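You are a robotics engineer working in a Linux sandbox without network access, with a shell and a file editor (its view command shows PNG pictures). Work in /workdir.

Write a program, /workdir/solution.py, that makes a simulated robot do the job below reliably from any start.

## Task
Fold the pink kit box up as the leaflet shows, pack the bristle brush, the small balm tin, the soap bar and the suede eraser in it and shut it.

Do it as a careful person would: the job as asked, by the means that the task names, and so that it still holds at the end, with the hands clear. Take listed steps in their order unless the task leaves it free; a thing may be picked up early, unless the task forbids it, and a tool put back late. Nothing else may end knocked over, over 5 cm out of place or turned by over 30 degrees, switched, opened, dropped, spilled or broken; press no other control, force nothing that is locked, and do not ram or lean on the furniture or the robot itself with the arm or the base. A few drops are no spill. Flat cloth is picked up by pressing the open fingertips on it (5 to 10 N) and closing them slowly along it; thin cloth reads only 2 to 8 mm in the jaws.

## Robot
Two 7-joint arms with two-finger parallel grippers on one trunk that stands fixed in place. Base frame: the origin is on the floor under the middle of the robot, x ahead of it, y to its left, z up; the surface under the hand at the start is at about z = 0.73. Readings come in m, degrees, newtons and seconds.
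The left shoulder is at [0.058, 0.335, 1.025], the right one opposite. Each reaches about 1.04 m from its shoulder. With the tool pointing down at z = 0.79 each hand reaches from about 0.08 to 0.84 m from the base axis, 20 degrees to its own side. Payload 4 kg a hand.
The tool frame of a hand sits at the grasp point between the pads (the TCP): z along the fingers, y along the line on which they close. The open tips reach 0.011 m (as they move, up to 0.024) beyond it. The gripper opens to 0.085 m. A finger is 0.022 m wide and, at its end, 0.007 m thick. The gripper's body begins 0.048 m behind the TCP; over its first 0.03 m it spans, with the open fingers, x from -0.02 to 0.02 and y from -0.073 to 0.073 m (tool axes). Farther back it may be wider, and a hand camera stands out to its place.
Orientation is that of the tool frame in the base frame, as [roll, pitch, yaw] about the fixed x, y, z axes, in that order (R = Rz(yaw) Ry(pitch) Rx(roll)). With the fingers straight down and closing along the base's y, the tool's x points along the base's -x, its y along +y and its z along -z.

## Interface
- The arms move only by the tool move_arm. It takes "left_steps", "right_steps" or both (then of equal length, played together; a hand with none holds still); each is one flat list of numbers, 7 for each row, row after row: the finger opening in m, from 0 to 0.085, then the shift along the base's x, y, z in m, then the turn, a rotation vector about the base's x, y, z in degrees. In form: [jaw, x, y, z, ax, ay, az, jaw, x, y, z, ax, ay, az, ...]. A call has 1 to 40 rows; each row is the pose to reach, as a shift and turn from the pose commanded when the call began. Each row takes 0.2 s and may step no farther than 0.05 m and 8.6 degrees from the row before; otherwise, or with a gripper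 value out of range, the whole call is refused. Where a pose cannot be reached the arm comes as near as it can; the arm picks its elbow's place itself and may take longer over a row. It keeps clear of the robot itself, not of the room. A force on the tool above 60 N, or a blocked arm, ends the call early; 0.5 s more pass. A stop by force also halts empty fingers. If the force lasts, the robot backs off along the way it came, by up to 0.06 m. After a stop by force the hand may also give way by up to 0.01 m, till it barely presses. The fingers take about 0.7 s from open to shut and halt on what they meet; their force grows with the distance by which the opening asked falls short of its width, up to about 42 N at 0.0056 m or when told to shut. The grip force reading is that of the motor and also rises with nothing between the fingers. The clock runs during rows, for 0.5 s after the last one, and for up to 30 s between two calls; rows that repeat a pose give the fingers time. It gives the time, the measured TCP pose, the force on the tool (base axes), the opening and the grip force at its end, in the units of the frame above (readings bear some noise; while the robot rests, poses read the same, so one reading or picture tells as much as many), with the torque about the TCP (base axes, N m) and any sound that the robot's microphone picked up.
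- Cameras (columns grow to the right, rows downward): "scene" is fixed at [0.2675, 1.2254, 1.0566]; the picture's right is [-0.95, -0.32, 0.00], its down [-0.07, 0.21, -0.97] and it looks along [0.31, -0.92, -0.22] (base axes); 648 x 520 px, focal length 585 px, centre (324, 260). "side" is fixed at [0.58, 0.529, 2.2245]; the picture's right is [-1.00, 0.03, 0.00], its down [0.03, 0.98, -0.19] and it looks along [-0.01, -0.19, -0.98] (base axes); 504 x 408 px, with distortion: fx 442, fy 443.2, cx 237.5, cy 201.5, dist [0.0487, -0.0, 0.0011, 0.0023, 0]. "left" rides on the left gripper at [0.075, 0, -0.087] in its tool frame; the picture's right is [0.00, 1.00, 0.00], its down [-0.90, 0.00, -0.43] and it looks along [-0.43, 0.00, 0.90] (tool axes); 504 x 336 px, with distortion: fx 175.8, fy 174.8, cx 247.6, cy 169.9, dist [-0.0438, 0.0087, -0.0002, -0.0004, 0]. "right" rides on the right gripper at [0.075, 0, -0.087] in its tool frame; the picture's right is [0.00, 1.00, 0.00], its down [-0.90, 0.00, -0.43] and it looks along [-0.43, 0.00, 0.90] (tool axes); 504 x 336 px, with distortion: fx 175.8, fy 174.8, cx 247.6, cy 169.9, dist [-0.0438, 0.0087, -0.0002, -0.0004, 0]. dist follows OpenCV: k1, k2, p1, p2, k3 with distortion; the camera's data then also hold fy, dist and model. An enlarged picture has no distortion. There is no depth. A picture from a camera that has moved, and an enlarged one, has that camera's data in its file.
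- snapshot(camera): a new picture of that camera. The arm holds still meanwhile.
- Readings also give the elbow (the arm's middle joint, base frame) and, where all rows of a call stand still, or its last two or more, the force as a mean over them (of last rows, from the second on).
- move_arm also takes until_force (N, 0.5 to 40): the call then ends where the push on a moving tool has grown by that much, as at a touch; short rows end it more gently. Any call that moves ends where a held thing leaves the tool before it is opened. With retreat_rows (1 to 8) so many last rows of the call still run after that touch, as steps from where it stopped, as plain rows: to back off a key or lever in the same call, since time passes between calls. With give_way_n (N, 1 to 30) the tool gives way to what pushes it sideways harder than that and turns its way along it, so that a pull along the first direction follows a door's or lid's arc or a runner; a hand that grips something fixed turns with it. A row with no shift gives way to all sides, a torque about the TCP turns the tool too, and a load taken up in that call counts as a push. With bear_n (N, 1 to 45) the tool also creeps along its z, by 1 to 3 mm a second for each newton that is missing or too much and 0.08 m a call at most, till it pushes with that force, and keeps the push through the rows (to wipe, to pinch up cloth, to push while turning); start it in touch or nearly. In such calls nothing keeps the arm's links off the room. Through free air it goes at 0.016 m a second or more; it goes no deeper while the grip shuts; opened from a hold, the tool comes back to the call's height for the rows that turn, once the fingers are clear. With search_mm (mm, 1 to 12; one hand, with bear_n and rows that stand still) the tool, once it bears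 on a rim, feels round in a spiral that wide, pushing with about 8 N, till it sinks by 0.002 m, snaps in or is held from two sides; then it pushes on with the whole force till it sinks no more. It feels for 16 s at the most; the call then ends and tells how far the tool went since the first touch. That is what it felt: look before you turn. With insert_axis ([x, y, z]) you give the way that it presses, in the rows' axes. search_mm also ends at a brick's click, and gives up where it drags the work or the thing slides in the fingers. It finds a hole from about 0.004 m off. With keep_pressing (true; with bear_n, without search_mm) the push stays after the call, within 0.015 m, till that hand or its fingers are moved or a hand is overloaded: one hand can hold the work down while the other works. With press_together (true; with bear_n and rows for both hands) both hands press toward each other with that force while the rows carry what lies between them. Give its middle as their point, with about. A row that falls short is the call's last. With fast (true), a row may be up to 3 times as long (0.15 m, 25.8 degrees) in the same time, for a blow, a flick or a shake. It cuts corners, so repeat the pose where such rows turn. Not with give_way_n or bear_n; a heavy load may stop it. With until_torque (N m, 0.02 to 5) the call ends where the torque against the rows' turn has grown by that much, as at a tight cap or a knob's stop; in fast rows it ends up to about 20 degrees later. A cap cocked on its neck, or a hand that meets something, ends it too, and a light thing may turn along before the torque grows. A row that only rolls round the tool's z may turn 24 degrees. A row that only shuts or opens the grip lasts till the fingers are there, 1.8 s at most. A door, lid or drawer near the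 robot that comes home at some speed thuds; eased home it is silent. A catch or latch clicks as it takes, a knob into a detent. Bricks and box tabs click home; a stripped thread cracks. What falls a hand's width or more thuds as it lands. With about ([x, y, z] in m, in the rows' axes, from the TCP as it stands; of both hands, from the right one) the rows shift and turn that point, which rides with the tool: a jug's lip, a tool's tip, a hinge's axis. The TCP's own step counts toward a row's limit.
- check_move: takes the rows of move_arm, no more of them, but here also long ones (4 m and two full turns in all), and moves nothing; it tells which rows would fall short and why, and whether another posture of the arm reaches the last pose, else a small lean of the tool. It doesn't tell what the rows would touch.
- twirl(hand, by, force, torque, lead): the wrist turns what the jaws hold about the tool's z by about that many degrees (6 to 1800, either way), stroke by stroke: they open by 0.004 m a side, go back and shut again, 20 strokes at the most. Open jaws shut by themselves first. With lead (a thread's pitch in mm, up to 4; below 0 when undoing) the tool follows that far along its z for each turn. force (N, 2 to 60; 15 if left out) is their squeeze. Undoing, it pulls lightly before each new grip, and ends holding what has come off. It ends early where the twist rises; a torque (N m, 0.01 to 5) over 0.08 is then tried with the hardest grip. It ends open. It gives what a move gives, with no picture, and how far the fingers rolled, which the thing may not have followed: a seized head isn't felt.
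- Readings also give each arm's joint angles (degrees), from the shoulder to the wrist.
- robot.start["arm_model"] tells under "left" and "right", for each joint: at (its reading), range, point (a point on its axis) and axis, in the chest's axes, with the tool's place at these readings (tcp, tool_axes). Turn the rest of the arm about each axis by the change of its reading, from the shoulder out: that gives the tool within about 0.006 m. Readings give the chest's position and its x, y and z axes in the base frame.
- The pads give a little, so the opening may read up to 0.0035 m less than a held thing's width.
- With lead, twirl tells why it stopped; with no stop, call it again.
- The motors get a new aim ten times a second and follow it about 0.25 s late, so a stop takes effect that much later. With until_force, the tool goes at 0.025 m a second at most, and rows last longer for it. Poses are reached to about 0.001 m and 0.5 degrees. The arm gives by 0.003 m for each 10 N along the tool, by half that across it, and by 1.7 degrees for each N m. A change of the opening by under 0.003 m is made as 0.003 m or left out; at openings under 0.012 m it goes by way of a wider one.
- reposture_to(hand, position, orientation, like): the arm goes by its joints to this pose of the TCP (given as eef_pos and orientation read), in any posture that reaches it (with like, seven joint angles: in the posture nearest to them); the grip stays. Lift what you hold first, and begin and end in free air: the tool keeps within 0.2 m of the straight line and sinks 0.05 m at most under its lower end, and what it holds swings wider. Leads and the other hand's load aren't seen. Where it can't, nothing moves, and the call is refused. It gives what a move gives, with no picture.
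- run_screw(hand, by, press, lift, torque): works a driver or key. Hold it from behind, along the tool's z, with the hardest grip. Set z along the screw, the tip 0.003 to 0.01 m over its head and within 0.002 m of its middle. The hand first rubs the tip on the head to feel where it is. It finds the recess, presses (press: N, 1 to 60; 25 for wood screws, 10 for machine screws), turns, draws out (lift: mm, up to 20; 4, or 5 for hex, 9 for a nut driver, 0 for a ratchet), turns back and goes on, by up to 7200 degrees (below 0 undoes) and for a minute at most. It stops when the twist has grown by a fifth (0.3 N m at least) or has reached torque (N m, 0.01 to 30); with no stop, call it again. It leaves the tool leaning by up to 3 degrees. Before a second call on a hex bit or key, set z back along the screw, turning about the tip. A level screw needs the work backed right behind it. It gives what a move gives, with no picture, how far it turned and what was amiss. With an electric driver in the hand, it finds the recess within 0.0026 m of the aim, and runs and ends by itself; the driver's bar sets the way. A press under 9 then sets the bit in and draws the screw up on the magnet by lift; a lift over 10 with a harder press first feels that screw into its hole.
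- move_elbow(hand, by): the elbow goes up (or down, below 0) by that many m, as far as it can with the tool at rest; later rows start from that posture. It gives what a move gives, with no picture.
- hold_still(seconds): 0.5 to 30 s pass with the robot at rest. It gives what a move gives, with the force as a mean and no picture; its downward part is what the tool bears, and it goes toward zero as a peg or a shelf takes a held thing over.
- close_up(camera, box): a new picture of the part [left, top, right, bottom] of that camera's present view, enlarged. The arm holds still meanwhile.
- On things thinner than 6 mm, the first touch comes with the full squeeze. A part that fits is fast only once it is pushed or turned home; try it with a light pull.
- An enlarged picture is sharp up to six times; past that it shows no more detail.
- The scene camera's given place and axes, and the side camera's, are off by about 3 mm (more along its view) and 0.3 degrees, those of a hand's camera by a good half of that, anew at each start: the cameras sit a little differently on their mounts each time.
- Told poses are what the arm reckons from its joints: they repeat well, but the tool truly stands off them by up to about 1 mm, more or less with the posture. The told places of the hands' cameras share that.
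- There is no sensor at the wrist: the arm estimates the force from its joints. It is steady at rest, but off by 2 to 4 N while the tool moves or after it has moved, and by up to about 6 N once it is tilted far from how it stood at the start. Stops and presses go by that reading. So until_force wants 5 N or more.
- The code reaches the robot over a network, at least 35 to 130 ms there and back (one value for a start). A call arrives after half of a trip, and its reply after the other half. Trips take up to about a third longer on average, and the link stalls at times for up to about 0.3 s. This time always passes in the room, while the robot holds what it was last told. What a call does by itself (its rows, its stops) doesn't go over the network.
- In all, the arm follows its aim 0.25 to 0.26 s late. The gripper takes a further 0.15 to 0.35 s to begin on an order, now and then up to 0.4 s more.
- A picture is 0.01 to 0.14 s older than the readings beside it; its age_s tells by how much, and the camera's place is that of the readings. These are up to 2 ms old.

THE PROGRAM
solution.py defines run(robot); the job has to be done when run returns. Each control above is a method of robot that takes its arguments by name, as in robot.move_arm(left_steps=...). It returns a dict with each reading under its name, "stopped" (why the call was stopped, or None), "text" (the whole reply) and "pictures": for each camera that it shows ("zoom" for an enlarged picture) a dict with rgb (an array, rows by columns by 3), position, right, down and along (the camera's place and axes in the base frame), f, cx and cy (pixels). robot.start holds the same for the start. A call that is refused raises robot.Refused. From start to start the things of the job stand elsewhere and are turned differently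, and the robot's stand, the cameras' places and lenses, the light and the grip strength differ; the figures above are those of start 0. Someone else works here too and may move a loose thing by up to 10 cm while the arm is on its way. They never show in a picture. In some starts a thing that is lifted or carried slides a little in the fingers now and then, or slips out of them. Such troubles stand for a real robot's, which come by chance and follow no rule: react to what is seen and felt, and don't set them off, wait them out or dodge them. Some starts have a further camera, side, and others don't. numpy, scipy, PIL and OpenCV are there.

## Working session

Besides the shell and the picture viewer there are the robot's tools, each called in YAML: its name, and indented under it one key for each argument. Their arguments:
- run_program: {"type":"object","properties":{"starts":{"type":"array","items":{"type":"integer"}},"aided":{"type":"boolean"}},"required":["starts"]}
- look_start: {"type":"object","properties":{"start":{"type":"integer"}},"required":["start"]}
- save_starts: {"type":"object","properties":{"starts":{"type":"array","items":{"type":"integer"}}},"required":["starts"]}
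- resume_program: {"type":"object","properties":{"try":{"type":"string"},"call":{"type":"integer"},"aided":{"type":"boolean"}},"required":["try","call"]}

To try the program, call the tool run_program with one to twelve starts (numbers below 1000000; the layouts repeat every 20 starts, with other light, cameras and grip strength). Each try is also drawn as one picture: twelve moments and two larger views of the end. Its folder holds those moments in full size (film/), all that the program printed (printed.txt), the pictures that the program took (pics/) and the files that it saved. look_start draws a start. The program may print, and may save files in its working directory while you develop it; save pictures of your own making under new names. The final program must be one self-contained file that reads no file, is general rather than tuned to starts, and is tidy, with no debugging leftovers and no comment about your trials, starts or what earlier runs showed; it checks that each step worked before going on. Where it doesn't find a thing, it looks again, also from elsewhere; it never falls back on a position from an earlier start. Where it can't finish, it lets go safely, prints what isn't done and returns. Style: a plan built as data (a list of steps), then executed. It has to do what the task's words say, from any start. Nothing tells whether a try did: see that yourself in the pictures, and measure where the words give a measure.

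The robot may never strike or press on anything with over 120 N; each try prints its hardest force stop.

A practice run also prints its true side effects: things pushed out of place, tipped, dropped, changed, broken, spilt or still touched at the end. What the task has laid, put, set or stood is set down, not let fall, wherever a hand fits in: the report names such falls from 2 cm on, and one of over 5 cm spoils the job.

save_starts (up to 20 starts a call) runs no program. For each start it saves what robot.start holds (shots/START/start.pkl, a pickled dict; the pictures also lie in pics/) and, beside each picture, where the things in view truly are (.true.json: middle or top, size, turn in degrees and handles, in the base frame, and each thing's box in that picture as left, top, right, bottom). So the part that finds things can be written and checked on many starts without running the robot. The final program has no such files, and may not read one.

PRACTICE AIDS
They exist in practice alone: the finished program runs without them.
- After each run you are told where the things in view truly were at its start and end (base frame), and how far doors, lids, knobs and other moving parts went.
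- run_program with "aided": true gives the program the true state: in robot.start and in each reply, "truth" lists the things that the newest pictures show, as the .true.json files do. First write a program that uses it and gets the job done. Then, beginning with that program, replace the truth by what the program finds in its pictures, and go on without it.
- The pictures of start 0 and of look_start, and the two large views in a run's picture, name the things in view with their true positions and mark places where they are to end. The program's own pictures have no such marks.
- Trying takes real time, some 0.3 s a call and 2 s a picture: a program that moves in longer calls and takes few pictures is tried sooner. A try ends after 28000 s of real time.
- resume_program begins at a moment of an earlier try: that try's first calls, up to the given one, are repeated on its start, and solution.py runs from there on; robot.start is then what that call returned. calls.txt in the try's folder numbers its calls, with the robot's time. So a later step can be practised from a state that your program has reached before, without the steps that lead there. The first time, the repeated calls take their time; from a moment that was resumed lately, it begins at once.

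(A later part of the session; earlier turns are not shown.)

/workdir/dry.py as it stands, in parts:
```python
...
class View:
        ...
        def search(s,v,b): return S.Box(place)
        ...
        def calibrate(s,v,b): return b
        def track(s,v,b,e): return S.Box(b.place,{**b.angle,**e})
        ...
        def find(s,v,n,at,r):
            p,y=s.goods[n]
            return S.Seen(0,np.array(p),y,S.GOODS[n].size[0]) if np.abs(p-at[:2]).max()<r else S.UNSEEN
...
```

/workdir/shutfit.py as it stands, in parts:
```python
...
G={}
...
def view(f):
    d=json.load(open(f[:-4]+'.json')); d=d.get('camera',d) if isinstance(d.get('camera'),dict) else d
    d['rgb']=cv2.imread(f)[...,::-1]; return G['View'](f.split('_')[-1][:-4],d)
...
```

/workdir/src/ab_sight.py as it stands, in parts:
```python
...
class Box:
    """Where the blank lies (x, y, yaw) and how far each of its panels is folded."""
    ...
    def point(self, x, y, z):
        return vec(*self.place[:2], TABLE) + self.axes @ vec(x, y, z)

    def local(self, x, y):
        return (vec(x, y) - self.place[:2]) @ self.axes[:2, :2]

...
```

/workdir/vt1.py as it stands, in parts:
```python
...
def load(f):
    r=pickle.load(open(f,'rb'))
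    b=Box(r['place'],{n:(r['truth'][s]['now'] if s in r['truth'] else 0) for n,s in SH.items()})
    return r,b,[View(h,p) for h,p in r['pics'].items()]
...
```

```bash
cd /workdir && cat src/ab_sight.py
```

```text
# ---------------------------------------------------------------- the things

TABLE, BOARD, CARD = 0.73, 0.009, 0.003
HALF_X, HALF_Y, WALL, LID, FLAP = 0.0765, 0.0915, 0.0495, 0.144, 0.0405

# size: length, width and height; patch: the coloured part of the top; spot, heading: how it goes into the box
Good = namedtuple("Good", "size patch spot heading")
GOODS = {
    "bristle brush": Good((0.082, 0.028, 0.021), (0.082, 0.029), (0.031, 0.033), -90),
    "small balm tin": Good((0.05, 0.05, 0.018), (0.041, 0.04), (-0.024, 0.038), 0),
    "soap bar": Good((0.062, 0.04, 0.018), (0.063, 0.041), (-0.021, -0.04), -90),
    "suede eraser": Good((0.054, 0.028, 0.017), (0.055, 0.029), (0.032, -0.047), -90),
}


def is_round(name):
    return GOODS[name].size[0] == GOODS[name].size[1]


def mirrored(half):
    return half + [(x, -y) for x, y in half[::-1]]


def cut_blank():
    """{panel: (parent, outline)}, drawn in mm with x toward the lid. Each outline closes along its crease."""
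    panels = {
        "base": (None, mirrored([(-76.5, 91.5), (76.5, 91.5)])),
        "front wall": ("base", mirrored([(-76.5, 93), (-125, 93)])),
        "wall top": ("front wall", mirrored([(-125, 90), (-132, 90)])),
        "inner wall": ("wall top", mirrored([(-132, 89), (-179.5, 86), (-179.5, 67), (-182.5, 65), (-182.5, 35),
                                             (-179.5, 33)])),
        "back wall": ("base", mirrored([(76.5, 92), (126, 92)])),
        "lid": ("back wall", mirrored([(126, 87), (270, 87)])),
        "flap": ("lid", mirrored([(270, 82), (310, 70.5)])),
    }
    for hand, s in SIGN.items():
        for name, parent, outline in (
            ("side", "base", [(-73.5, 91.5), (-73.5, 140.5), (73.5, 140.5), (73.5, 91.5)]),
            ("front ear", hand + " side", [(-73.5, 94.5), (-132.5, 94.5), (-132.5, 129), (-113, 139), (-73.5, 139)]),
            ("back ear", hand + " side", [(73.5, 94), (130.5, 94), (130.5, 129), (110, 139), (73.5, 139)]),
            ("wing", "lid", [(130, 87), (140, 104), (157, 118), (178, 128), (246.5, 128), (263, 87)]),
        ):
            panels[f"{hand} {name}"] = (parent, [(x, s * y) for x, y in outline])
    return {name: (parent, np.c_[np.array(outline) / 1000, np.full(len(outline), CARD / 2)])
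            for name, (parent, outline) in panels.items()}


PANELS = cut_blank()
FOLDS = [name for name in PANELS if name != "base"]
CREASES = {("front wall", 2), ("wall top", 2), ("back wall", 2), ("lid", 1), ("lid", 2), ("lid", 3),
           *((hand + " side", edge) for hand in HANDS for edge in (1, 3))}
CORNERS = np.array(mirrored([(-0.069, 0.09), (0.072, 0.09)]))
WALLS = np.linspace(CORNERS, np.roll(CORNERS, 1, axis=0), 40).reshape(-1, 2)
SLOT = np.array([(-72.5, 32, 3), (-68, 32, 3), (-68, 68, 3), (-72.5, 68, 3)]) / 1000


class Box:
    """Where the blank lies (x, y, yaw) and how far each of its panels is folded."""

    def __init__(self, place, angle=None):
        self.place = vec(*place)
        self.angle = dict.fromkeys(FOLDS, 0.0) if angle is None else dict(angle)
        self.axes = turn((0, 0, 1), self.place[2])

    def point(self, x, y, z):
        return vec(*self.place[:2], TABLE) + self.axes @ vec(x, y, z)

    def local(self, x, y):
        return (vec(x, y) - self.place[:2]) @ self.axes[:2, :2]

    def pose(self, point, heading, lean=(0, 0), jaw=0.0, spot=(0, 0, 0)):
        """A hand's pose, given in the box's axes."""
        return pose(self.point(*point), heading + self.place[2], self.axes[:2, :2] @ lean, jaw, spot)

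    def contains(self, place):
        return np.all(abs(self.local(*place)) < (HALF_X, HALF_Y))

    def walls(self):
        """Points (x, y) all round the inside of the tray's walls."""
        return WALLS @ self.axes[:2, :2].T + self.place[:2]

    def shapes(self):
        """{panel: (outline, normal)} and the outlines of the slots, in the base frame."""
        frames = {"base": (self.axes, self.point(0, 0, 0))}
        for name in FOLDS:
            parent, outline = PANELS[name]
            axes, origin = frames[parent]
            crease = outline[-1] - outline[0]
            crease *= np.sign(np.cross(crease, outline[1] - outline[0])[2]) / np.linalg.norm(crease)
            folded = axes @ turn(crease, self.angle[name])
            frames[name] = folded, origin + (axes - folded) @ outline[0]
        panels = {name: (PANELS[name][1] @ axes.T + origin, axes[:, 2]) for name, (axes, origin) in frames.items()}
        return panels, [SLOT * (1, s, 1) @ self.axes.T + self.point(0, 0, 0) for s in (1, -1)]


# ---------------------------------------------------------------- sight

# Colours are the pinkness and the warmth of log RGB, as against the table; shade hardly changes them.
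COLOUR_AXES = np.float32([(1, -1.7, 0.7), (0.5, 0.5, -1)])
COLOUR_SPREAD = np.float32([0.05, 0.09])
COLOURS = {"table": (0, 0), "board": (-0.02, 0.33), "card": (0.37, 0.18), "bristle brush": (0.15, 0.29),
           "small balm tin": (-0.26, 0.08), "soap bar": (-0.27, 0.66), "suede eraser": (0.09, -0.31)}
CUT_EDGE = 100
# fault: how much a patch differs in size from the top of the good that lies flat
Seen = namedtuple("Seen", "fault place yaw length")
FLAT, UNSEEN = 0.35, Seen(1.5, None, 0, 0)
# What the gripper hides from its own camera, as (down, right) over the focal length
SHUT_FINGERS = mirrored([(0.06, 0.11), (0.28, 0.18), (0.29, 0.47), (1.2, 1.8)])
OPEN_FINGERS = mirrored([(0.58, 0.25), (0.08, 0.27), (0.08, 0.52), (0.38, 0.78), (0.66, 1.6), (1.8, 1.8)])


def surest(sightings):
    return min(sightings, key=lambda seen: seen.fault)


class View:
    """A picture of a hand's camera, freed of distortion. `table` is the table's colour, if it is known."""

    def __init__(self, hand, picture, table=None, fingers=SHUT_FINGERS):
        self.hand = hand
        self.origin = vec(*picture["position"])
        self.axes = np.c_[picture["right"], picture["down"], picture["along"]]
        self.focal = vec(picture["f"], picture.get("fy", picture["f"]))
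        self.centre = vec(picture["cx"], picture["cy"])
        lens = np.array([[self.focal[0], 0, self.centre[0]], [0, self.focal[1], self.centre[1]], [0, 0, 1]])
        rgb = cv2.undistort(picture["rgb"].astype(np.float32), lens, vec(*picture.get("dist", [0] * 5)))
        self.size = rgb.shape[1::-1]
        light = cv2.GaussianBlur(rgb.sum(2), (0, 0), 2)
        self.light = light / np.percentile(light, 80)
        self.lit = np.clip(self.light * 6 - 0.7, 0, 1)
        self.free = cv2.fillPoly(np.ones_like(light), [np.int32(np.fliplr(fingers) * self.focal + self.centre)], 0)
        self.trust = self.lit * self.free
        colour = np.log(cv2.GaussianBlur(rgb, (0, 0), 0.6) + 4) @ COLOUR_AXES.T
        self.table = np.median(colour[self.trust > 0.9], axis=0) if table is None else table
        self.colour = colour - self.table
        self.pink = np.clip((self.colour[..., 0] - 0.04) / 0.32, 0, 1)

    def pixels(self, points, mount):
        """Where points fall in the picture; `mount` corrects the camera's place (mm) and axes (degrees)."""
        seen = ((points - self.origin) @ self.axes - mount[:3] / 1000) @ turn(mount[3:], 1)
        return seen[..., :2] / np.maximum(seen[..., 2:], 0.01) * self.focal + self.centre

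    def draw(self, shapes, mount):
        """The pink that the blank would show: its faces count fully, its cut edges little."""
        panels, slots = shapes
        canvas = np.zeros((self.size[1] * 3, self.size[0] * 3), np.uint8)
        fine = lambda points: np.int32((self.pixels(np.array(points), mount) * 3 + 1) * 16)
        nearness = lambda middle: 3 * middle[2] - np.linalg.norm(middle - self.origin)
        for name in sorted(panels, key=lambda name: nearness(panels[name][0].mean(0))):
            outline, normal = panels[name]
            up = normal * CARD / 2 * np.sign((self.origin - outline[0]) @ normal)
            face, back = fine([outline + up, outline - up])
            for edge in range(len(face)):
                cut = edge > 0 and name != "base" and (name, edge) not in CREASES
                band = np.array([face[edge - 1], face[edge], back[edge], back[edge - 1]])
                cv2.fillConvexPoly(canvas, band, CUT_EDGE if cut else 255, shift=4)
            cv2.fillPoly(canvas, [face], 255, shift=4)
            if name == "base":
                cv2.fillPoly(canvas, fine(slots), CUT_EDGE, shift=4)
        drawn = cv2.resize(canvas, self.size, interpolation=cv2.INTER_AREA).astype(np.float32) / 255
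        return cv2.GaussianBlur(drawn, (0, 0), 1.2) ** 2

    def misfit(self, shapes, mount, blur):
        gap, stride = (self.draw(shapes, mount) - self.pink) * self.trust, max(1, int(blur))
        return cv2.GaussianBlur(gap, (0, 0), blur)[::stride, ::stride].ravel() * stride

    def likeness(self, name):
        """For each pixel, how likely it shows this thing. Very dark pixels count only if they are green."""
        seen = np.maximum(self.colour, (-0.3, -1))
        odds = {kind: np.exp(-np.sum(((seen - colour) / COLOUR_SPREAD) ** 2, axis=2) / 2)
                for kind, colour in COLOURS.items()}
        return odds[name] / (sum(odds.values()) + np.exp(-12)) * np.maximum(self.lit, seen[..., 0] < -0.2)

    def from_above(self, image, middle, radius, mount):
        """An image of this view, laid on the level of `middle` with a pixel for each mm, and each pixel's (x, y)."""
        span = np.arange(-radius, radius, 0.001)
        grid = np.dstack([*np.meshgrid(span, span), np.zeros((len(span),) * 2)]) + middle
        return cv2.remap(np.float32(image), np.float32(self.pixels(grid, mount)), None, cv2.INTER_LINEAR), grid[..., :2]

    def patches(self, image, *area):
        """Outlines (x, y) of the patches where an image of this view is high."""
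        image, places = self.from_above(image * self.free, *area)
        mask = np.uint8(image > 0.5)
        for operation, size in ((cv2.MORPH_CLOSE, 5), (cv2.MORPH_OPEN, 7)):
            mask = cv2.morphologyEx(mask, operation, cv2.getStructuringElement(cv2.MORPH_ELLIPSE, (size, size)))
        outlines = cv2.findContours(mask, cv2.RETR_EXTERNAL, cv2.CHAIN_APPROX_NONE)[0]
        return [np.float32(places[outline[:, 0, 1], outline[:, 0, 0]]) for outline in outlines]

    def disc(self, diameter, *area):
        """The middle of the best round edge of that diameter, light or dark, and the share of it that shows."""
        image, places = self.from_above(np.dstack([np.log(self.light + 0.05), self.free]), *area)
        slope = np.gradient(image[..., 0], axis=1) + 1j * np.gradient(image[..., 0], axis=0)
        edges = slope ** 2 / (abs(slope) ** 2 + 1e-4) * (image[..., 1] > 0.99)
        spokes = np.add.outer(1j * np.arange(-40, 41), np.arange(-40, 41))
        ring = np.exp(-((abs(spokes) - diameter * 500) / 1.5) ** 2)
        share = fftconvolve(edges, ring / ring.sum() * np.exp(-2j * np.angle(spokes)), "same").real
        return places.reshape(-1, 2)[share.argmax()], share.max()


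def descend(misfit, start, spread, step, blurs):
    """Gauss-Newton on pictures, from blurred to sharp. Each value is drawn to its start, by its spread."""
    values = start.copy()
    for blur in blurs:
        steps = step * max(1, blur / 2)
        for _ in range(6):
            now = misfit(values, blur)
            slope = np.array([(misfit(values + d, blur) - misfit(values - d, blur)) / (2 * d.sum())
                              for d in np.diag(steps)])
            weighed = slope / (1 + (now / max(1, int(blur)) / 0.4) ** 2)
            change = np.linalg.solve(weighed @ slope.T + np.diag(spread ** -2.0),
                                     weighed @ now + (values - start) / spread ** 2)
            values -= change
            if np.all(abs(change) < 0.15 * steps):
                break
    return values


class Sight:
    """Finds the box, by matching its folded outline, and the goods, by colour, in the hands' pictures."""

    SPREAD, STEP = (0.05, 0.05, 10), (0.001, 0.001, 0.3)

    def __init__(self):
        self.mounts = dict.fromkeys(HANDS, np.zeros(6))

    def misfit(self, views, box, blur, mounts=None):
        shapes = box.shapes()
        return np.concatenate([view.misfit(shapes, (mounts or self.mounts)[view.hand], blur) for view in views])

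    def cost(self, views, box):
        return np.sum(self.misfit(views, box, 1.5) ** 2)

    def matches(self, views, box):
        """Whether the pink in and around the box's outline is mostly what the box explains."""
        shared = either = 0
        for view in views:
            drawn = view.draw(box.shapes(), self.mounts[view.hand])
            near = view.trust * cv2.dilate(drawn, np.ones((21, 21)))
            shared += np.sum(near * np.minimum(drawn, view.pink))
            either += np.sum(near * np.maximum(drawn, view.pink))
        self.share = shared / (either + 1), shared  #dev
        return shared > max(0.65 * either, 2000)

    def fit(self, views, box, blurs, folds=()):
        """The box nearby, with these folds free, that matches the pictures best."""
        build = lambda values: Box(values[:3], {**box.angle, **dict(zip(folds, values[3:]))})
        return build(descend(lambda values, blur: self.misfit(views, build(values), blur),
                             np.r_[box.place, [box.angle[name] for name in folds]],
                             np.r_[self.SPREAD, [8] * len(folds)], np.r_[self.STEP, [1.5] * len(folds)], blurs))

    def search(self, views, box):
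        """The box at the largest pink patch, wherever that lies."""
        found = [box]
        middle = np.mean([outline.mean(0) for outline, _ in Box((0, 0, 0), box.angle).shapes()[0].values()], axis=0)
        for view in views:
            patches = view.patches(view.pink * view.lit, box.point(0.05, 0, CARD), 0.4, self.mounts[view.hand])
            for patch in sorted(patches, key=cv2.contourArea)[-1:]:
                for yaw in (0, 90, 180, -90):
                    place = (*(patch.mean(0) - (turn((0, 0, 1), yaw) @ middle)[:2]), yaw)
                    found.append(self.fit(views, Box(place, box.angle), (16, 8, 3)))
        return min(found, key=lambda box: self.cost(views, box))

    def calibrate(self, views, box):
        """From views with each hand turned two ways, learn how the cameras sit. Returns the box."""
        mounts = lambda values: dict(zip(HANDS, values[3:].reshape(2, 6)))
        values = descend(lambda values, blur: self.misfit(views, Box(values[:3], box.angle), blur, mounts(values)),
                         np.r_[box.place, np.zeros(12)], np.r_[self.SPREAD, np.tile(np.repeat((1.5, 0.2), 3), 2)],
                         np.r_[self.STEP, np.tile(np.repeat((1, 0.2), 3), 2)], (3, 1.5, 0.7))
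        self.mounts = mounts(values)
        return Box(values[:3], box.angle)

    def track(self, views, box, expected):
        """The box after a step that should have brought some folds to the expected angles."""
        found = []
        for angle in ({**box.angle, **expected}, box.angle):
            guess = self.fit(views, Box(box.place, angle), (8, 3))
            for name in [*expected] * min(2, len(expected)):
                trials = [Box(guess.place, {**guess.angle, name: a}) for a in (angle[name], *range(0, 121, 6))]
                guess = min(trials, key=lambda trial: self.cost(views, trial)
                            + 0.3 * abs(trial.angle[name] - angle[name]))
            found.append(self.fit(views, guess, (3, 1.5, 0.7), [*expected]))
            if all(abs(found[0].angle[name] - expected[name]) < 10 for name in expected):
                break
        return min(found, key=lambda box: self.cost(views, box))

    def outlines(self, view, name, middle, radius):
        """The patches of a good's colour, if it stands on the level of `middle` and within `radius` of it."""
        return view.patches(view.likeness(name), middle + (0, 0, GOODS[name].size[2]), radius, self.mounts[view.hand])

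    def rims(self, view, names, middle):
        """Points (x, y) round those of these goods that lie near `middle`. Specks of their colours don't count."""
        points = [patch + (patch - patch.mean(0)) * (GOODS[name].size[0] / GOODS[name].patch[0] - 1)
                  for name in names for patch in self.outlines(view, name, middle, 0.16)
                  if cv2.contourArea(patch) > 0.00025]
        return np.concatenate([np.empty((0, 2)), *points])

    def find(self, view, name, middle, radius):
        """The patch that is most like the good. The tin may also lie on its lid and show a disc of bare metal."""
        good, found = GOODS[name], [UNSEEN]
        for patch in self.outlines(view, name, middle, radius):
            centre, sides, yaw = cv2.minAreaRect(patch * 1000)
            fault = np.sum(abs(np.log((vec(max(sides), min(sides)) + 1) / 1000 / good.patch)))
            found.append(Seen(fault, vec(*centre) / 1000, yaw + 90 * (sides[1] > sides[0]), max(sides) / 1000))
        if is_round(name) and surest(found).fault > FLAT:
            place, share = view.disc(0.92 * good.size[0], middle + (0, 0, good.size[2]), radius, self.mounts[view.hand])
            if share > 0.72:
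                found.append(Seen(1.2 - share, place, 0, good.size[0]))
        return surest(found)
```

```bash
cd /workdir && cat src/dev.py; cat mkstate.py; cat x_drop.py; cat x_crowd.py; cat chk.py
```

```text
# ---------------------------------------------------------------- development helpers
import time, pickle, base64, builtins
np.set_printoptions(precision=1, suppress=True, linewidth=200)
SHORT={'left side':'sL','right side':'sR','left front ear':'feL','right front ear':'feR','left back ear':'beL','right back ear':'beR','front wall':'fw','wall top':'top','inner wall':'in','back wall':'bw','lid':'lid','left wing':'wL','right wing':'wR','flap':'flap'}
TRUTH={}
LOG=open('log.txt','w')
def log(*a): builtins.print(*a,file=LOG,flush=True)
def print(*a): builtins.print(*a); log('   PRINT',*a)
_call=Arms.call
TRACE=[]; NCALL=[0]; PICS={}; JM={h:(999,0,0) for h in HANDS}
def note(r):
    if r.get('truth'): TRUTH['fresh']=set()
    for t in r.get('truth') or []:
        n=t['name'].replace('pink kit box ','').replace('lid wing','wing').replace('lid flap','flap'); n=SHORT.get(n,n); TRUTH[n]=t; TRUTH['fresh'].add(n)
def call(self,name,**a):
    r=_call(self,name,**a); old=TRUTH.get('fresh',set()); note(r); NCALL[0]+=1
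    if name!='snapshot': TRACE.append((NCALL[0],name,a,dict(self.aim),{k:v for k,v in r.items() if k not in ('pictures','truth')}))
    for h in HANDS:
        j=self.state[h+'_joint angles']; JM[h]=(min(JM[h][0],j[5]),max(JM[h][1],abs(j[6])),max(JM[h][2],abs(j[4])))
    if name=='snapshot':
        PICS[a['camera']]=r['pictures'][a['camera']]
        if TRUTH: TRUTH['fresh']|=old
    if r.get('stopped') and 'as much as was asked' not in r['stopped']: log('   STOP',NCALL[0],r['stopped'].replace('stopped in ','')[:90])
    for l in r['text'].split('\n'):
        if name=='move_arm' and l.strip() and not re.match(r'time|left_|right_|chest|left joints|right joints|stopped in|stops so|truth',l): log('   NOTE',NCALL[0],l.replace('approached as far as the arm can','')[:160])
    return r
Arms.call=call
def show(job,tag,hand=None,quiet=False):
    a=job.arms; o=f"[{NCALL[0]}] {tag}: "
    if TRUTH and not quiet:
        b=TRUTH['pink kit box']; hide=('feL','feR','sL','sR','fw','in') if TRUTH.get('fw',{}).get('now',0)>85 and TRUTH.get('wR',{}).get('now',0)>20 else [k for k in ('feL','feR','beL','beR') if 83<TRUTH.get(k,{}).get('now',0)<94]
        o+=' '.join(f"{k}{'' if k in TRUTH['fresh'] else '?'}={TRUTH[k]['now']:.0f}" for k in SHORT.values() if k in TRUTH and abs(TRUTH[k]['now'])>1.4 and k not in hide)
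        o+=f" box {b['centre'][0]*1000:.0f},{b['centre'][1]*1000:.0f},{b['yaw']+90:.0f}"+(f" tilt {b['tilt']}" if b['tilt'] else '')
    for h in ([hand] if hand in HANDS else HANDS if hand else []):
        o+=f" |{h[0]} z{(a.measured(h)[2]-TABLE-tip_reach(a.width(h)))*1000:.0f} e"+','.join(f"{v:.0f}" for v in (a.measured(h)-a.aim[h])[:3]*1000)+' F'+','.join(f"{v:.0f}" for v in a.force(h))
    if tag in ('guide',): o+=' J '+' '.join(h[0]+','.join(f"{a.state[h+'_joint angles'][k]:.0f}" for k in (2,4,5,6)) for h in HANDS)
    log(o)
def true_place():
    b=TRUTH['pink kit box']; F=TRUTH['fresh']; P=[(0,0)]; Q=[b['centre'][:2]]
    flat=lambda *ks: all(k in TRUTH and abs(TRUTH[k]['now'])<2.5 for k in ks)
    for k,p,ok in (('sL',(0,.0915),1),('sR',(0,-.0915),1),('fw',(-.0765,0),1),('bw',(.0765,0),1),('lid',(.126,0),flat('bw')),('flap',(.27,0),flat('bw','lid'))):
        if ok and k in F: P.append(p); Q.append(TRUTH[k]['pivot'][:2])
    for k in ('lid','flap'):
        if k in F and 'bw' in F and 'lid' in F and not flat('bw'):
            w,l=TRUTH['bw']['now'],TRUTH['lid']['now']
            P.append((.0765+.0495*cos(w)+(.144*cos(w+l) if k=='flap' else 0),0)); Q.append(TRUTH[k]['pivot'][:2])
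    P,Q=np.array(P),np.array(Q); p,q=P-P.mean(0),Q-Q.mean(0)
    S=(p*p).sum(); y0=b['yaw']+90
    yaw=np.degrees(np.arctan2((p[:,0]*q[:,1]-p[:,1]*q[:,0]).sum(),(p*q).sum())) if S>0.004 else y0
    w=S/(np.degrees(.0003)**2); yaw=(yaw*w+y0/.09)/(w+1/.09)
    return np.r_[Q.mean(0)-turn((0,0,1),yaw)[:2,:2]@P.mean(0),yaw]
NREC=[0]; LASTANG={}
def record(job,tag,*more):
    NREC[0]+=1; b=job.box; aided='pink kit box' in TRUTH
    pickle.dump(dict(pics=dict(PICS),truth=dict(TRUTH),place=true_place() if aided else b.place,est=(b.place,b.angle),mounts=job.sight.mounts,table=job.table,more=[tuple(m) if isinstance(m,Seen) else m for m in more]),open(f'rec_{NREC[0]:02d}_{tag}.pkl','wb')); PICS.clear()
    if tag in ('seek','hover'):
        n,p=more; o='none' if p is UNSEEN else f'{p.place*1000} yaw {p.yaw:.0f} len {p.length*1000:.0f} f{p.fault:.2f}'
        if p is not UNSEEN and n in TRUTH: o+=f" err {(p.place-TRUTH[n]['centre'][:2])*1000} {(p.yaw-TRUTH[n]['yaw']+90)%180-90:.0f}"
        return log(f'[{NCALL[0]}] {tag} {n}',o)
    o=f"[{NCALL[0]}] == {tag} {' '.join(more)} t={job.arms.state['time']:.0f} {b.place*(1000,1000,1)} m{job.sight.share[0]:.2f} "
    o+=' '.join(f"{SHORT[k]}={v:.0f}"+(f"/{TRUTH[SHORT[k]]['now']:.0f}" if SHORT[k] in TRUTH else '') for k,v in b.angle.items() if v!=LASTANG.get(k,0)); LASTANG.update(b.angle)
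    if 'leaflet' in TRUTH['fresh'] if aided else 0: o+=f" LEAF {TRUTH['leaflet']['centre'][:2]}"
    if aided: o+=f" err {(b.place-true_place())*(1000,1000,1)}"
    o+=' J '+' '.join(h[0]+','.join(f'{v:.0f}' for v in JM[h]) for h in HANDS); JM.update({h:(999,0,0) for h in HANDS})
    log(o)
KEPT={}
def keep(job,left):
    KEPT[(round(job.arms.state['time'],1),round(job.arms.state['left_eef_pos'][1],2))]=dict(call=NCALL[0],left=len(left),place=job.box.place,angle=job.box.angle,mounts=job.sight.mounts,table=job.table,aim=dict(job.arms.aim),packed=list(job.packed),berth=job.berth)
    pickle.dump(KEPT,open('kept.pkl','wb')); pickle.dump(({k:v for k,v in job.arms.robot.start.items() if k not in ('pictures','truth')},TRACE),open('trace.pkl','wb'))
    return len(PLAN)-len(left)>=LAST
_init=Arms.__init__
def init(self,robot):
    robot.start.setdefault('arm_model',{'left':{'axis':[[0,0,-1]]*7},'right':{'axis':[[0,0,1]]*7}}); note(robot.start); _init(self,robot)
Arms.__init__=init
def begin(job,left):
    st=job.arms.state
    if st['time']<0.1: return left
    K=pickle.loads(base64.b64decode(STATES))
    k=K[min(K,key=lambda k:abs(k[0]-st['time'])+50*abs(k[1]-st['left_eef_pos'][1]))]
    job.box=Box(k['place'],k['angle']); job.sight.mounts=k['mounts']; job.table=k['table']; job.packed=k.get('packed',[]); job.berth=k.get('berth',min(.44,k['place'][0]-.078)); LASTANG.update(k['angle'])
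    exact=min(abs(k_[0]-st['time']) for k_ in K if K[k_] is k)<0.5; left=left[len(left)-k['left']:]
    job.arms.aim=k['aim'] if exact else {h:np.r_[job.arms.measured(h,k['aim'][h][3])[:6],k['aim'][h][6]] for h in HANDS}
    job.look({} if exact else {n:u for n,(_,u,_) in left[0].folds.items()}); return left
"""mkstate.py RUN DONE PICNUMBER(left) -> x_state.py : resume a final-build try after a look"""
import sys,pickle,base64
from shutfit import *
run,done,pic=sys.argv[1],int(sys.argv[2]),int(sys.argv[3])
F=[f for f in sorted(glob.glob(run+'/pics/*.png')) if not os.path.basename(f).startswith('000') and re.search('left|right',f)]
S=G['Sight'](); Box=G['Box']; V=[view(f) for f in F[:6]]
b=S.search(V[:2],Box((0.48,0.15,0))); b=S.calibrate(V[2:],b); berth=min(.44,b.place[0]-.078)
ang=dict(b.angle)
for st in G['PLAN'][:done]: ang.update({n:u for n,(_,u,_) in st.folds.items()})
W=[view(f'{run}/pics/{pic:03d}_left.png'),view(f'{run}/pics/{pic+1:03d}_right.png')]
t=S.track(W,S.search(W,Box(b.place,ang)),{n:u for n,(_,u,_) in G['PLAN'][done-1].folds.items()})
print(b.place,t.place,{k:round(v) for k,v in t.angle.items()},S.mounts)
k=dict(place=t.place,angle=t.angle,mounts=S.mounts,table={v.hand:v.table for v in W},berth=berth)
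open('x_state.py','w').write(f'''
DONE={done}
def begin(job,left):
    k=pickle.loads(base64.b64decode({base64.b64encode(pickle.dumps(k))!r}))
    job.box=Box(k['place'],k['angle']); job.sight.mounts=k['mounts']; job.table=k['table']; job.berth=k['berth']
    job.packed=[n for s in PLAN[:DONE] if s.action is Job.pack for n in s.arguments[-1:]]
    job.arms.aim={{h:np.r_[job.arms.measured(h,90*SIGN[h])[:6],0] for h in HANDS}}
    [job.view(h) for h in HANDS]; job.sight.share=(1,1); show(job,'begin'); return left[DONE:]
''')
import random
_go=Job.go; DROP=dict(rng=None,seen=set())
_pack_one=Job.pack_one
def pack_one(self,name,**k):
    DROP['name']=name; return _pack_one(self,name,**k)
Job.pack_one=pack_one
def go(self,hand,path,**o):
    if DROP['rng'] is None: DROP['rng']=random.Random(int(self.arms.state['time']*1000+self.arms.state['left_eef_pos'][0]*1e5))
    R=DROP['rng']
    if self.load and o.get('step')==0.045 and DROP['name'] not in DROP['seen']:
        DROP['seen'].add(DROP['name'])
        if R.random()<0.55:
            rows=self.arms.rows({hand:path},0.005); k=int(len(rows)*R.uniform(0.25,1))
            _go(self,hand,[r[hand] for r in rows[:k]][::-1][::4][::-1],step=.03)
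            q=opened(self.arms.aim[hand],self.arms.aim[hand][6]+0.012); self.load=None; _go(self,hand,[q,q,q])
            self.arms.call('snapshot',camera=hand)
            t=TRUTH[DROP['name']]
            log('   DROP',DROP['name'],'at',self.box.local(*q[:2])*1000,'lands',self.box.local(*t['centre'][:2])*1000,t['centre'][2],t['yaw'],t.get('tilt'))
            self.load=hand
            raise Failed('injected drop')
    return _go(self,hand,path,**o)
Job.go=go
CROWD=dict(done=set())
_pack_one=Job.pack_one
def shove(self,hand,a,b,z,heading):
    P=lambda p,z: pose(vec(*p,TABLE+z),heading)
    self.travel({hand:P(a,z)}); self.go(hand,[P(b,z)],step=0.005); self.go(hand,[P(b+(a-b)*0.15,z),P(b+(a-b)*0.15,0.12)])
def pack_one(self,name,**k):
    if name not in CROWD['done']:
        CROWD['done'].add(name)
        self.travel({'right':self.box.pose((0.06,-0.25,0.15),-90),'left':self.box.pose((0.05,0.25,0.25),90)},0.16); self.view('right')
        c=lambda n: vec(*TRUTH[n]['centre'][:2])
        if name=='bristle brush':
            b=c(name); shove(self,'right',b+(0.035,0),vec(c('soap bar')[0]+0.02+0.028+0.007+0.004,b[1]),0.013,-90)
        if name=='soap bar':
            b=c(name); shove(self,'right',b+(0,-0.055),b+(0,-0.038+0.045),0.013,0)
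            self.view('right'); b=c(name); shove(self,'right',b+(0.04,0),vec(c('suede eraser')[0]+0.014+0.04+0.007+0.005,b[1]),0.013,-90)
        if name=='small balm tin':
            B=lambda x,y: self.box.point(x,y,0)[:2]
            shove(self,'right',B(0.0,0.033),B(0.069-0.028-0.007,0.033),0.007,self.box.place[2]-90)
    return _pack_one(self,name,**k)
Job.pack_one=pack_one
import sys
from shutfit import *
np.set_printoptions(precision=1,suppress=True)
run=sys.argv[1]
F=[f for f in sorted(glob.glob(run+'/pics/*.png')) if not os.path.basename(f).startswith('000') and re.search('left|right',f)]
S=G['Sight'](); Box=G['Box']; V=[view(f) for f in F[:6]]
b=S.search(V[:2],Box((0.48,0.15,0))); b=S.calibrate(V[2:],b)
ang=dict(b.angle)
for st in G['PLAN'][:13]: ang.update({n:u for n,(_,u,_) in st.folds.items()})
def v2(f,table):
    d=json.load(open(f[:-4]+'.json')); d=d.get('camera',d) if isinstance(d.get('camera'),dict) else d
    d['rgb']=cv2.imread(f)[...,::-1]; return G['View'](f.split('_')[-1][:-4],d,table)
for a in sys.argv[2:]:
    pic,c=map(int,a.split(','))
    W=[view(f'{run}/pics/{pic:03d}_left.png'),view(f'{run}/pics/{pic+1:03d}_right.png')]
    t=S.track(W,S.search(W,Box(b.place,ang)),{n:u for n,(_,u,_) in G['PLAN'][12].folds.items()})
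    VV=[v2(f'{run}/pics/{c:03d}_right.png',W[1].table),*W]; print(a,t.place*(1000,1000,1))
    for n in G['GOODS']:
        f=[S.find(v,n,t.point(0,0,.003),.1) for v in VV]
        if any(x.place is not None for x in f): print('  ',n,*[f'| f{x.fault:.2f} L{x.length*1000:.0f} {t.local(*x.place)*1000}' if x.place is not None else '| -' for x in f])
```

```bash
cd /workdir && cat runs/119_start341/printed.txt; ls runs/119_start341; sed -n 225,330p runs/119_start341/calls.txt | cut -c1-170
```

```text
pack the bristle brush: the bristle brush is not in its place
pack the suede eraser: the suede eraser is not in its place
pack the suede eraser: the suede eraser is not in its place
pack the suede eraser: a finger met something at the suede eraser
pack the suede eraser: a finger met something at the suede eraser
shut the lid with its flap tucked in: the lid stands at 81 degrees
shut the lid with its flap tucked in: the lid stands at 81 degrees
shut the lid with its flap tucked in: the lid stands at 83 degrees
shut the lid with its flap tucked in: the lid stands at 83 degrees
Stopped: the lid stands at 83 degrees. Not done: shut the lid with its flap tucked in; press the front wall home.
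calls.txt
film
film.png
pics
printed.txt
solution.py
225 413.8 s move_arm
226 413.9 s snapshot
227 414.0 s snapshot
228 419.2 s move_arm
229 419.2 s snapshot
230 420.9 s move_arm
231 421.0 s snapshot
232 422.6 s move_arm
233 426.3 s move_arm
234 428.6 s move_arm
235 432.2 s move_arm
236 435.5 s move_arm
237 437.7 s move_arm
238 439.9 s move_arm
239 440.0 s snapshot
240 440.1 s snapshot
241 443.9 s move_arm
242 444.0 s snapshot
243 447.3 s move_arm
244 447.4 s snapshot
245 449.6 s move_arm
246 449.7 s snapshot
247 451.5 s move_arm
248 451.6 s snapshot
249 453.5 s move_arm
250 455.7 s move_arm
251 456.5 s move_arm
252 457.3 s move_arm
253 458.1 s move_arm
254 458.9 s move_arm
255 460.6 s move_arm
256 461.6 s move_arm
257 464.2 s move_arm
258 464.3 s snapshot
259 464.4 s snapshot
260 466.7 s move_arm
261 466.9 s snapshot
262 469.2 s move_arm
263 469.2 s snapshot
264 470.9 s move_arm
265 471.0 s snapshot
266 472.5 s move_arm
267 476.3 s move_arm
268 478.1 s move_arm
269 479.5 s move_arm
270 483.2 s move_arm
271 485.4 s move_arm
272 487.6 s move_arm
273 487.6 s snapshot
274 487.7 s snapshot
275 491.6 s move_arm
276 491.7 s snapshot
277 495.0 s move_arm
278 495.1 s snapshot
279 498.4 s move_arm
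280 498.4 s snapshot
281 500.1 s move_arm
282 503.9 s move_arm
283 505.9 s move_arm
284 509.6 s move_arm
285 513.2 s move_arm
286 516.1 s move_arm
287 520.1 s move_arm
288 520.2 s snapshot
289 520.3 s snapshot
290 524.9 s move_arm
291 525.0 s snapshot
292 528.5 s move_arm
293 528.7 s snapshot
294 530.3 s move_arm
295 530.4 s snapshot
296 531.8 s move_arm
297 531.9 s snapshot
298 533.1 s move_arm
299 536.9 s move_arm
300 539.4 s move_arm
301 542.4 s move_arm
302 546.2 s move_arm
303 548.9 s move_arm
304 551.1 s move_arm
305 553.0 s reposture_to
306 553.1 s snapshot
307 553.2 s snapshot
308 557.9 s move_arm
309 558.0 s snapshot
310 561.5 s move_arm
311 561.6 s snapshot
312 563.6 s move_arm
313 563.7 s snapshot
314 564.7 s move_arm
315 568.5 s move_arm
316 570.3 s move_arm
317 573.5 s move_arm
318 577.0 s move_arm
319 580.0 s move_arm
320 582.1 s move_arm
321 582.2 s snapshot
322 582.3 s snapshot
323 587.0 s move_arm
324 587.0 s snapshot
325 590.7 s move_arm
326 590.8 s snapshot
327 593.0 s move_arm
328 593.1 s snapshot
329 596.1 s move_arm
330 596.1 s snapshot
```

```bash
cd /workdir && cat runs/119_start343/printed.txt; sed -n 229,262p runs/119_start343/calls.txt | cut -c1-170; ls runs | tail -12; cat probe.py
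```

```text
shut the lid with its flap tucked in: the lid stands at 78 degrees
shut the lid with its flap tucked in: the lid stands at 78 degrees
The box is folded, packed and shut.
229 414.6 s move_arm
230 414.6 s snapshot
231 414.7 s snapshot
232 418.6 s move_arm
233 418.7 s snapshot
234 420.3 s move_arm
235 420.4 s snapshot
236 421.4 s move_arm
237 425.3 s move_arm
238 427.5 s move_arm
239 431.1 s move_arm
240 433.0 s move_arm
241 434.9 s move_arm
242 437.8 s move_arm
243 437.9 s snapshot
244 437.9 s snapshot
245 442.9 s move_arm
246 442.9 s snapshot
247 446.2 s move_arm
248 446.2 s snapshot
249 449.4 s move_arm
250 449.5 s snapshot
251 451.1 s move_arm
252 454.8 s move_arm
253 456.7 s move_arm
254 459.8 s move_arm
255 463.4 s move_arm
256 466.3 s move_arm
257 470.3 s move_arm
258 470.3 s snapshot
259 470.4 s snapshot
260 475.0 s move_arm
261 475.1 s snapshot
262 478.6 s move_arm
119_start338
119_start339
119_start340
119_start341
119_start342
119_start343
119_start346
119_start349
119_start354
120_start343
121_start341
122_start341
import numpy as np
def run(robot):
    s=robot.start
    for h in ('right',): print(h,s[h+'_eef_pos'],s[h+'_orientation'],s[h+'_contact_force'],s[h+'_ft_torque'],s[h+'_gripper_width'],s[h+'_grip_force'])
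    print(s['stopped'],[l for l in s['text'].split('\n') if not l.startswith(('left','right','chest','time','truth'))])
    robot.close_up(camera='scene',box=[200,200,480,400])
    for c in ('right',): robot.snapshot(camera=c)
```

```bash
cd /workdir && ls runs/119_start341/pics | grep png | awk -F_ '$1>=330' | tr '\n' ' '; echo; sed -n 330,380p runs/119_start341/calls.txt | tr '\n' ';' | cut -c1-1500; ls runs/120_start343/pics runs/121_start341/pics runs/122_start341/pics; cat mont.py; cat shutfit.py
```

```text
330_left.png 331_right.png 334_right.png 336_right.png 338_right.png 340_right.png 350_left.png 351_right.png 353_right.png 355_right.png 357_right.png 365_left.png 367_right.png 369_right.png 371_right.png 373_right.png 375_right.png 377_right.png 379_right.png 381_right.png 383_left.png 385_left.png 388_right.png 390_right.png 401_left.png 402_right.png 404_right.png 406_right.png 408_right.png 410_right.png 413_right.png 415_right.png 417_left.png 419_left.png 421_right.png 423_right.png 425_right.png 427_right.png 438_left.png 439_right.png 441_right.png 443_right.png 445_right.png 447_right.png 449_right.png 451_right.png 453_right.png 456_left.png 458_left.png 460_right.png 462_right.png 464_right.png 466_right.png 472_left.png 473_right.png 475_right.png 477_right.png 479_right.png 481_right.png 484_right.png 486_right.png 488_left.png 490_left.png 492_right.png 494_right.png 496_right.png 498_right.png 504_left.png 505_right.png 507_right.png 528_left.png 529_right.png 545_left.png 546_right.png 563_left.png 564_right.png 581_left.png 582_right.png 598_left.png 599_right.png 
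330 596.1 s snapshot;331 598.8 s move_arm;332 598.9 s snapshot;333 601.9 s move_arm;334 602.0 s snapshot;335 605.2 s move_arm;336 605.3 s snapshot;337 610.7 s move_arm;338 610.8 s snapshot;339 612.9 s move_arm;340 613.0 s snapshot;341 618.4 s move_arm;342 618.5 s snapshot;343 619.9 s move_arm;344 620.0 s snapshot;345 621.7 s move_arm;346 622.8 s move_arm;347 624.2 s move_arm;348 625.0 s move_arm;349 625.8 s move_arm;350 626.5 s move_arm;351 627.3 s move_arm;352 629.1 s move_arm;353 630.1 s move_arm;354 633.3 s move_arm;355 633.4 s snapshot;356 633.5 s snapshot;357 635.8 s move_arm;358 635.9 s snapshot;359 638.9 s move_arm;360 639.0 s snapshot;361 641.9 s move_arm;362 642.0 s snapshot;363 644.6 s move_arm;364 644.7 s snapshot;365 647.8 s move_arm;366 647.8 s snapshot;367 651.1 s move_arm;368 651.1 s snapshot;369 656.8 s move_arm;370 656.8 s snapshot;371 658.7 s move_arm;372 658.8 s snapshot;373 664.2 s move_arm;374 664.3 s snapshot;375 665.7 s move_arm;376 665.8 s snapshot;377 667.4 s move_arm;378 667.5 s snapshot;379 668.9 s move_arm;380 669.0 s snapshot;
runs/120_start343/pics:
281_zoom.json
281_zoom.png
282_right.json
282_right.png

runs/121_start341/pics:
276_zoom.json
276_zoom.png
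277_right.json
277_right.png

runs/122_start341/pics:
366_zoom.json
366_zoom.png
367_right.json
367_right.png
import sys,cv2,numpy as np
def mont(files,out,cols=3,w=None,scale=1):
    ims=[cv2.imread(f) for f in files]
    ims=[cv2.resize(i,None,fx=scale,fy=scale,interpolation=cv2.INTER_CUBIC if scale>1 else cv2.INTER_AREA) for i in ims]
    H=max(i.shape[0] for i in ims);W=max(i.shape[1] for i in ims)
    rows=(len(ims)+cols-1)//cols
    M=np.zeros((rows*H,cols*W,3),np.uint8)
    for k,i in enumerate(ims):
        cv2.putText(i,files[k].split('/')[-1],(3,15),0,0.5,(0,255,255),1)
        M[k//cols*H:k//cols*H+i.shape[0],k%cols*W:k%cols*W+i.shape[1]]=i
    cv2.imwrite(out,M)
if __name__=='__main__':
    mont(sys.argv[4:],sys.argv[1],int(sys.argv[2]),scale=float(sys.argv[3]))
import sys,json,glob,os,numpy as np,cv2,re
from multiprocessing import Pool
G={}
exec(''.join(l for f in ('a_rig.py','ab_sight.py','b_job.py') for l in open('src/'+f) if not l.rstrip().endswith('#dev')).replace('          job.find_blank()','        job.find_blank()'),G)
def view(f):
    d=json.load(open(f[:-4]+'.json')); d=d.get('camera',d) if isinstance(d.get('camera'),dict) else d
    d['rgb']=cv2.imread(f)[...,::-1]; return G['View'](f.split('_')[-1][:-4],d)
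def one(run):
    cv2.setNumThreads(1)
    F=[f for f in sorted(glob.glob(run+'/pics/*.png')) if not os.path.basename(f).startswith('000') and re.search('left|right',f)]
    S=G['Sight'](); Box=G['Box']
    V=[view(f) for f in F[:6]]
    b=S.search(V[:2],Box((0.48,0.15,0))); b=S.calibrate(V[2:],b)
    k=-8 if run.endswith('110_start316') else -4
    W=[view(f) for f in F[k:][:2]]
    mid=(W[0].origin+W[1].origin)/2; yaw=np.degrees(np.arctan2(W[0].axes[1,0],W[0].axes[0,0]))
    ang=dict.fromkeys(G['FOLDS'],89.); ang.update({'back wall':85,'lid':65,'left wing':81,'right wing':80,'flap':91,'left back ear':94,'right back ear':94})
    b=Box((mid[0]-0.05,mid[1]-0.05*np.sin(np.radians(yaw)),yaw),ang)
    W0=[view(f) for f in F[k-2:][:2]]
    b=S.track(W0,b,{n:u for n,(_,u,_) in G['PLAN'][-3].folds.items()})
    t=S.track(W,b,{n:u for n,(_,u,_) in G['SHUT'].items()})
    g=S.fit(W,Box(b.place,{**b.angle,'back wall':90,'lid':92}),(8,3))
    c=[S.cost(W,Box(g.place,{**g.angle,'lid':a})) for a in (92,0,6,12,18,30,60,72,78,84,90,96,102,108,120)]
    return f"{run[5:]} w{b.angle['left wing']:.0f},{b.angle['right wing']:.0f} -> bw{t.angle['back wall']:.0f} lid{t.angle['lid']:.0f} fl{t.angle['flap']:.0f} c92={c[0]:.0f} "+' '.join(f'{x-c[0]:.0f}' for x in c[1:])
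if __name__=='__main__':
    with Pool(os.cpu_count()) as p:
        for l in p.imap(one,sys.argv[1:]): print(l)
```

```bash
cd /workdir && P=runs/119_start341/pics && python3 mont.py m341.png 3 1 $P/334_right.png $P/340_right.png $P/353_right.png $P/357_right.png runs/122_start341/pics/367_right.png $P/504_left.png $P/505_right.png $P/507_right.png $P/498_right.png && export OMP_NUM_THREADS=1 && python3 chk.py runs/119_start341 330,334 350,353 504,507
```

```text
330,334 [355.8 151.    0.4]
   bristle brush | f0.06 L79 [30.7 33.3] | f0.16 L88 [32.1 40.9] | f0.07 L81 [32.2 30.3]
   small balm tin | f0.07 L41 [-23.3  36.6] | f0.01 L40 [-23.   36.9] | f0.05 L39 [-23.3  35.1]
350,353 [352.  150.4  -0.3]
   bristle brush | f0.05 L80 [31.3 33.2] | f0.11 L87 [31.3 39.7] | f0.01 L80 [32.8 31.2]
   small balm tin | f0.05 L41 [-23.2  36.4] | f0.03 L40 [-22.7  36.4] | f0.08 L39 [-22.7  36.4]
   soap bar | f0.00 L62 [-19.8 -40.1] | f0.18 L71 [-19.8 -35.6] | f0.03 L64 [-17.7 -42.1]
504,507 [352.4 148.4  -0.5]
   bristle brush | f0.05 L80 [30.2 33.3] | f0.16 L89 [31.6 39.8] | f0.04 L80 [32.9 32.2]
   small balm tin | f0.05 L41 [-23.3  37.3] | f0.02 L39 [-23.8  35.3] | f0.13 L38 [-22.3  36.8]
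   soap bar | f0.02 L62 [-21.1 -40.2] | f0.21 L73 [-20.7 -36.7] | f0.00 L62 [-18.6 -41.2]
   suede eraser | f0.29 L43 [ 35.6 -61.2] | f0.39 L48 [ 30.  -56.7] | f0.67 L36 [ 29.8 -34.7]
```

View /workdir/m341.png

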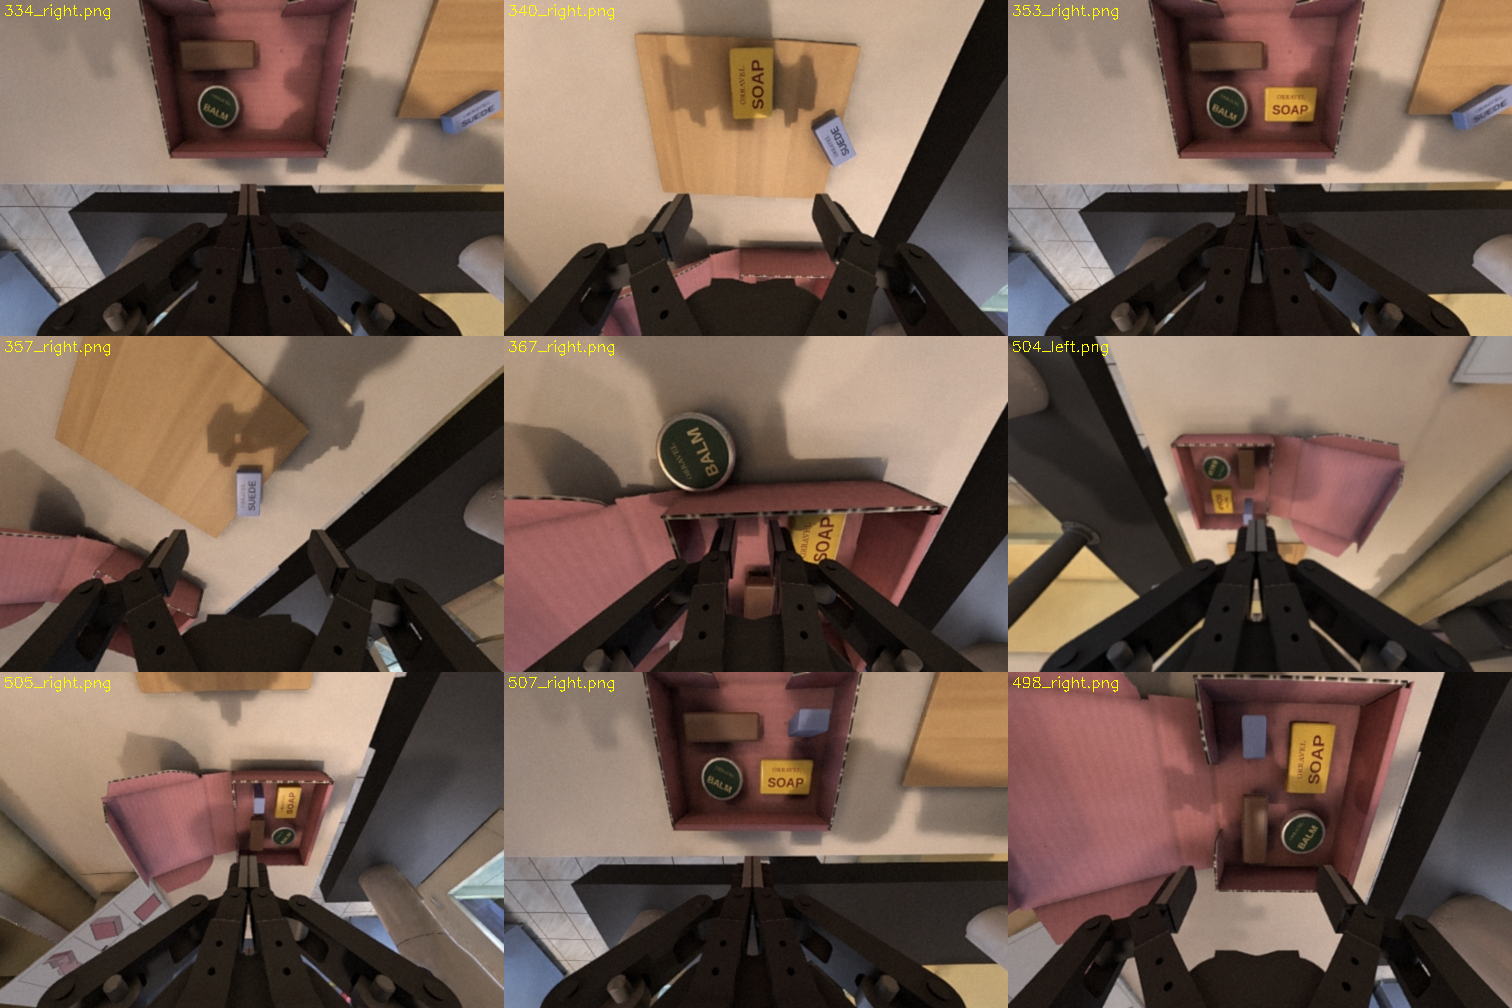

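```bash
cd /workdir && nproc && cat > chkall.py <<'EOF'
import sys,pickle
from shutfit import *
np.set_printoptions(precision=1,suppress=True)
def v2(f,table):
    d=json.load(open(f[:-4]+'.json')); d=d.get('camera',d) if isinstance(d.get('camera'),dict) else d
    d['rgb']=cv2.imread(f)[...,::-1]; return G['View'](f.split('_')[-1][:-4],d,table)
def cam(f):
    d=json.load(open(f[:-4]+'.json')); return d.get('camera',d) if isinstance(d.get('camera'),dict) else d
def one(run):
    cv2.setNumThreads(1)
    F=[f for f in sorted(glob.glob(run+'/pics/*.png')) if not os.path.basename(f).startswith('000') and re.search('left|right',f)]
    S=G['Sight'](); Box=G['Box']; V=[view(f) for f in F[:6]]
    b=S.search(V[:2],Box((0.48,0.15,0))); b=S.calibrate(V[2:],b)
    ang=dict(b.angle); out=[]
    for st in G['PLAN'][:13]: ang.update({n:u for n,(_,u,_) in st.folds.items()})
    t=None
    for k in range(8,len(F)):
        c=cam(F[k])
        if F[k-2].endswith('left.png') and F[k-1].endswith('right.png') and abs(c['position'][2]-0.971)<0.012 and c['down'][0]<-0.7:
            W=[view(F[k-2]),view(F[k-1])]
            yaw=np.degrees(np.arctan2(-c['down'][1],-c['down'][0]))
            g=Box((*c['position'][:2],yaw),ang if t is None else t.angle)
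            t=S.track(W,g,{n:u for n,(_,u,_) in G['PLAN'][12].folds.items()} if t is None else {})
            VV=[v2(F[k],W[F[k].endswith('right.png')].table),*W]
            row={}
            for n in G['GOODS']:
                f=[S.find(v,n,t.point(0,0,.003),.1) for v in VV]
                row[n]=[(x.fault,x.length*1000,*(t.local(*x.place)-G['GOODS'][n].spot)*1000) if x.place is not None else None for x in f]
            out.append((F[k],row))
    return out
if __name__=='__main__':
    with Pool(os.cpu_count()) as p: R=dict(zip(sys.argv[1:],p.map(one,sys.argv[1:])))
    pickle.dump(R,open('chkall.pkl','wb'))
EOF
export OMP_NUM_THREADS=1; time python3 chkall.py runs/118_start* runs/119_start* runs/110_start* runs/109_start* 2>&1 | tail -5; ls runs | sed 's/_.*//' | uniq -c | tail -22 | tr '\n' ';'
```

```text
2
      1 101;      1 102;     10 103;      1 104;      1 105;      1 106;      1 107;      1 108;      1 109;     12 110;      1 111;      1 112;      1 113;      1 114;      1 115;      1 116;     10 117;     12 118;     12 119;      1 120;      1 121;      1 122;
real	4m7.435s
user	7m32.370s
sys	0m13.345s
```

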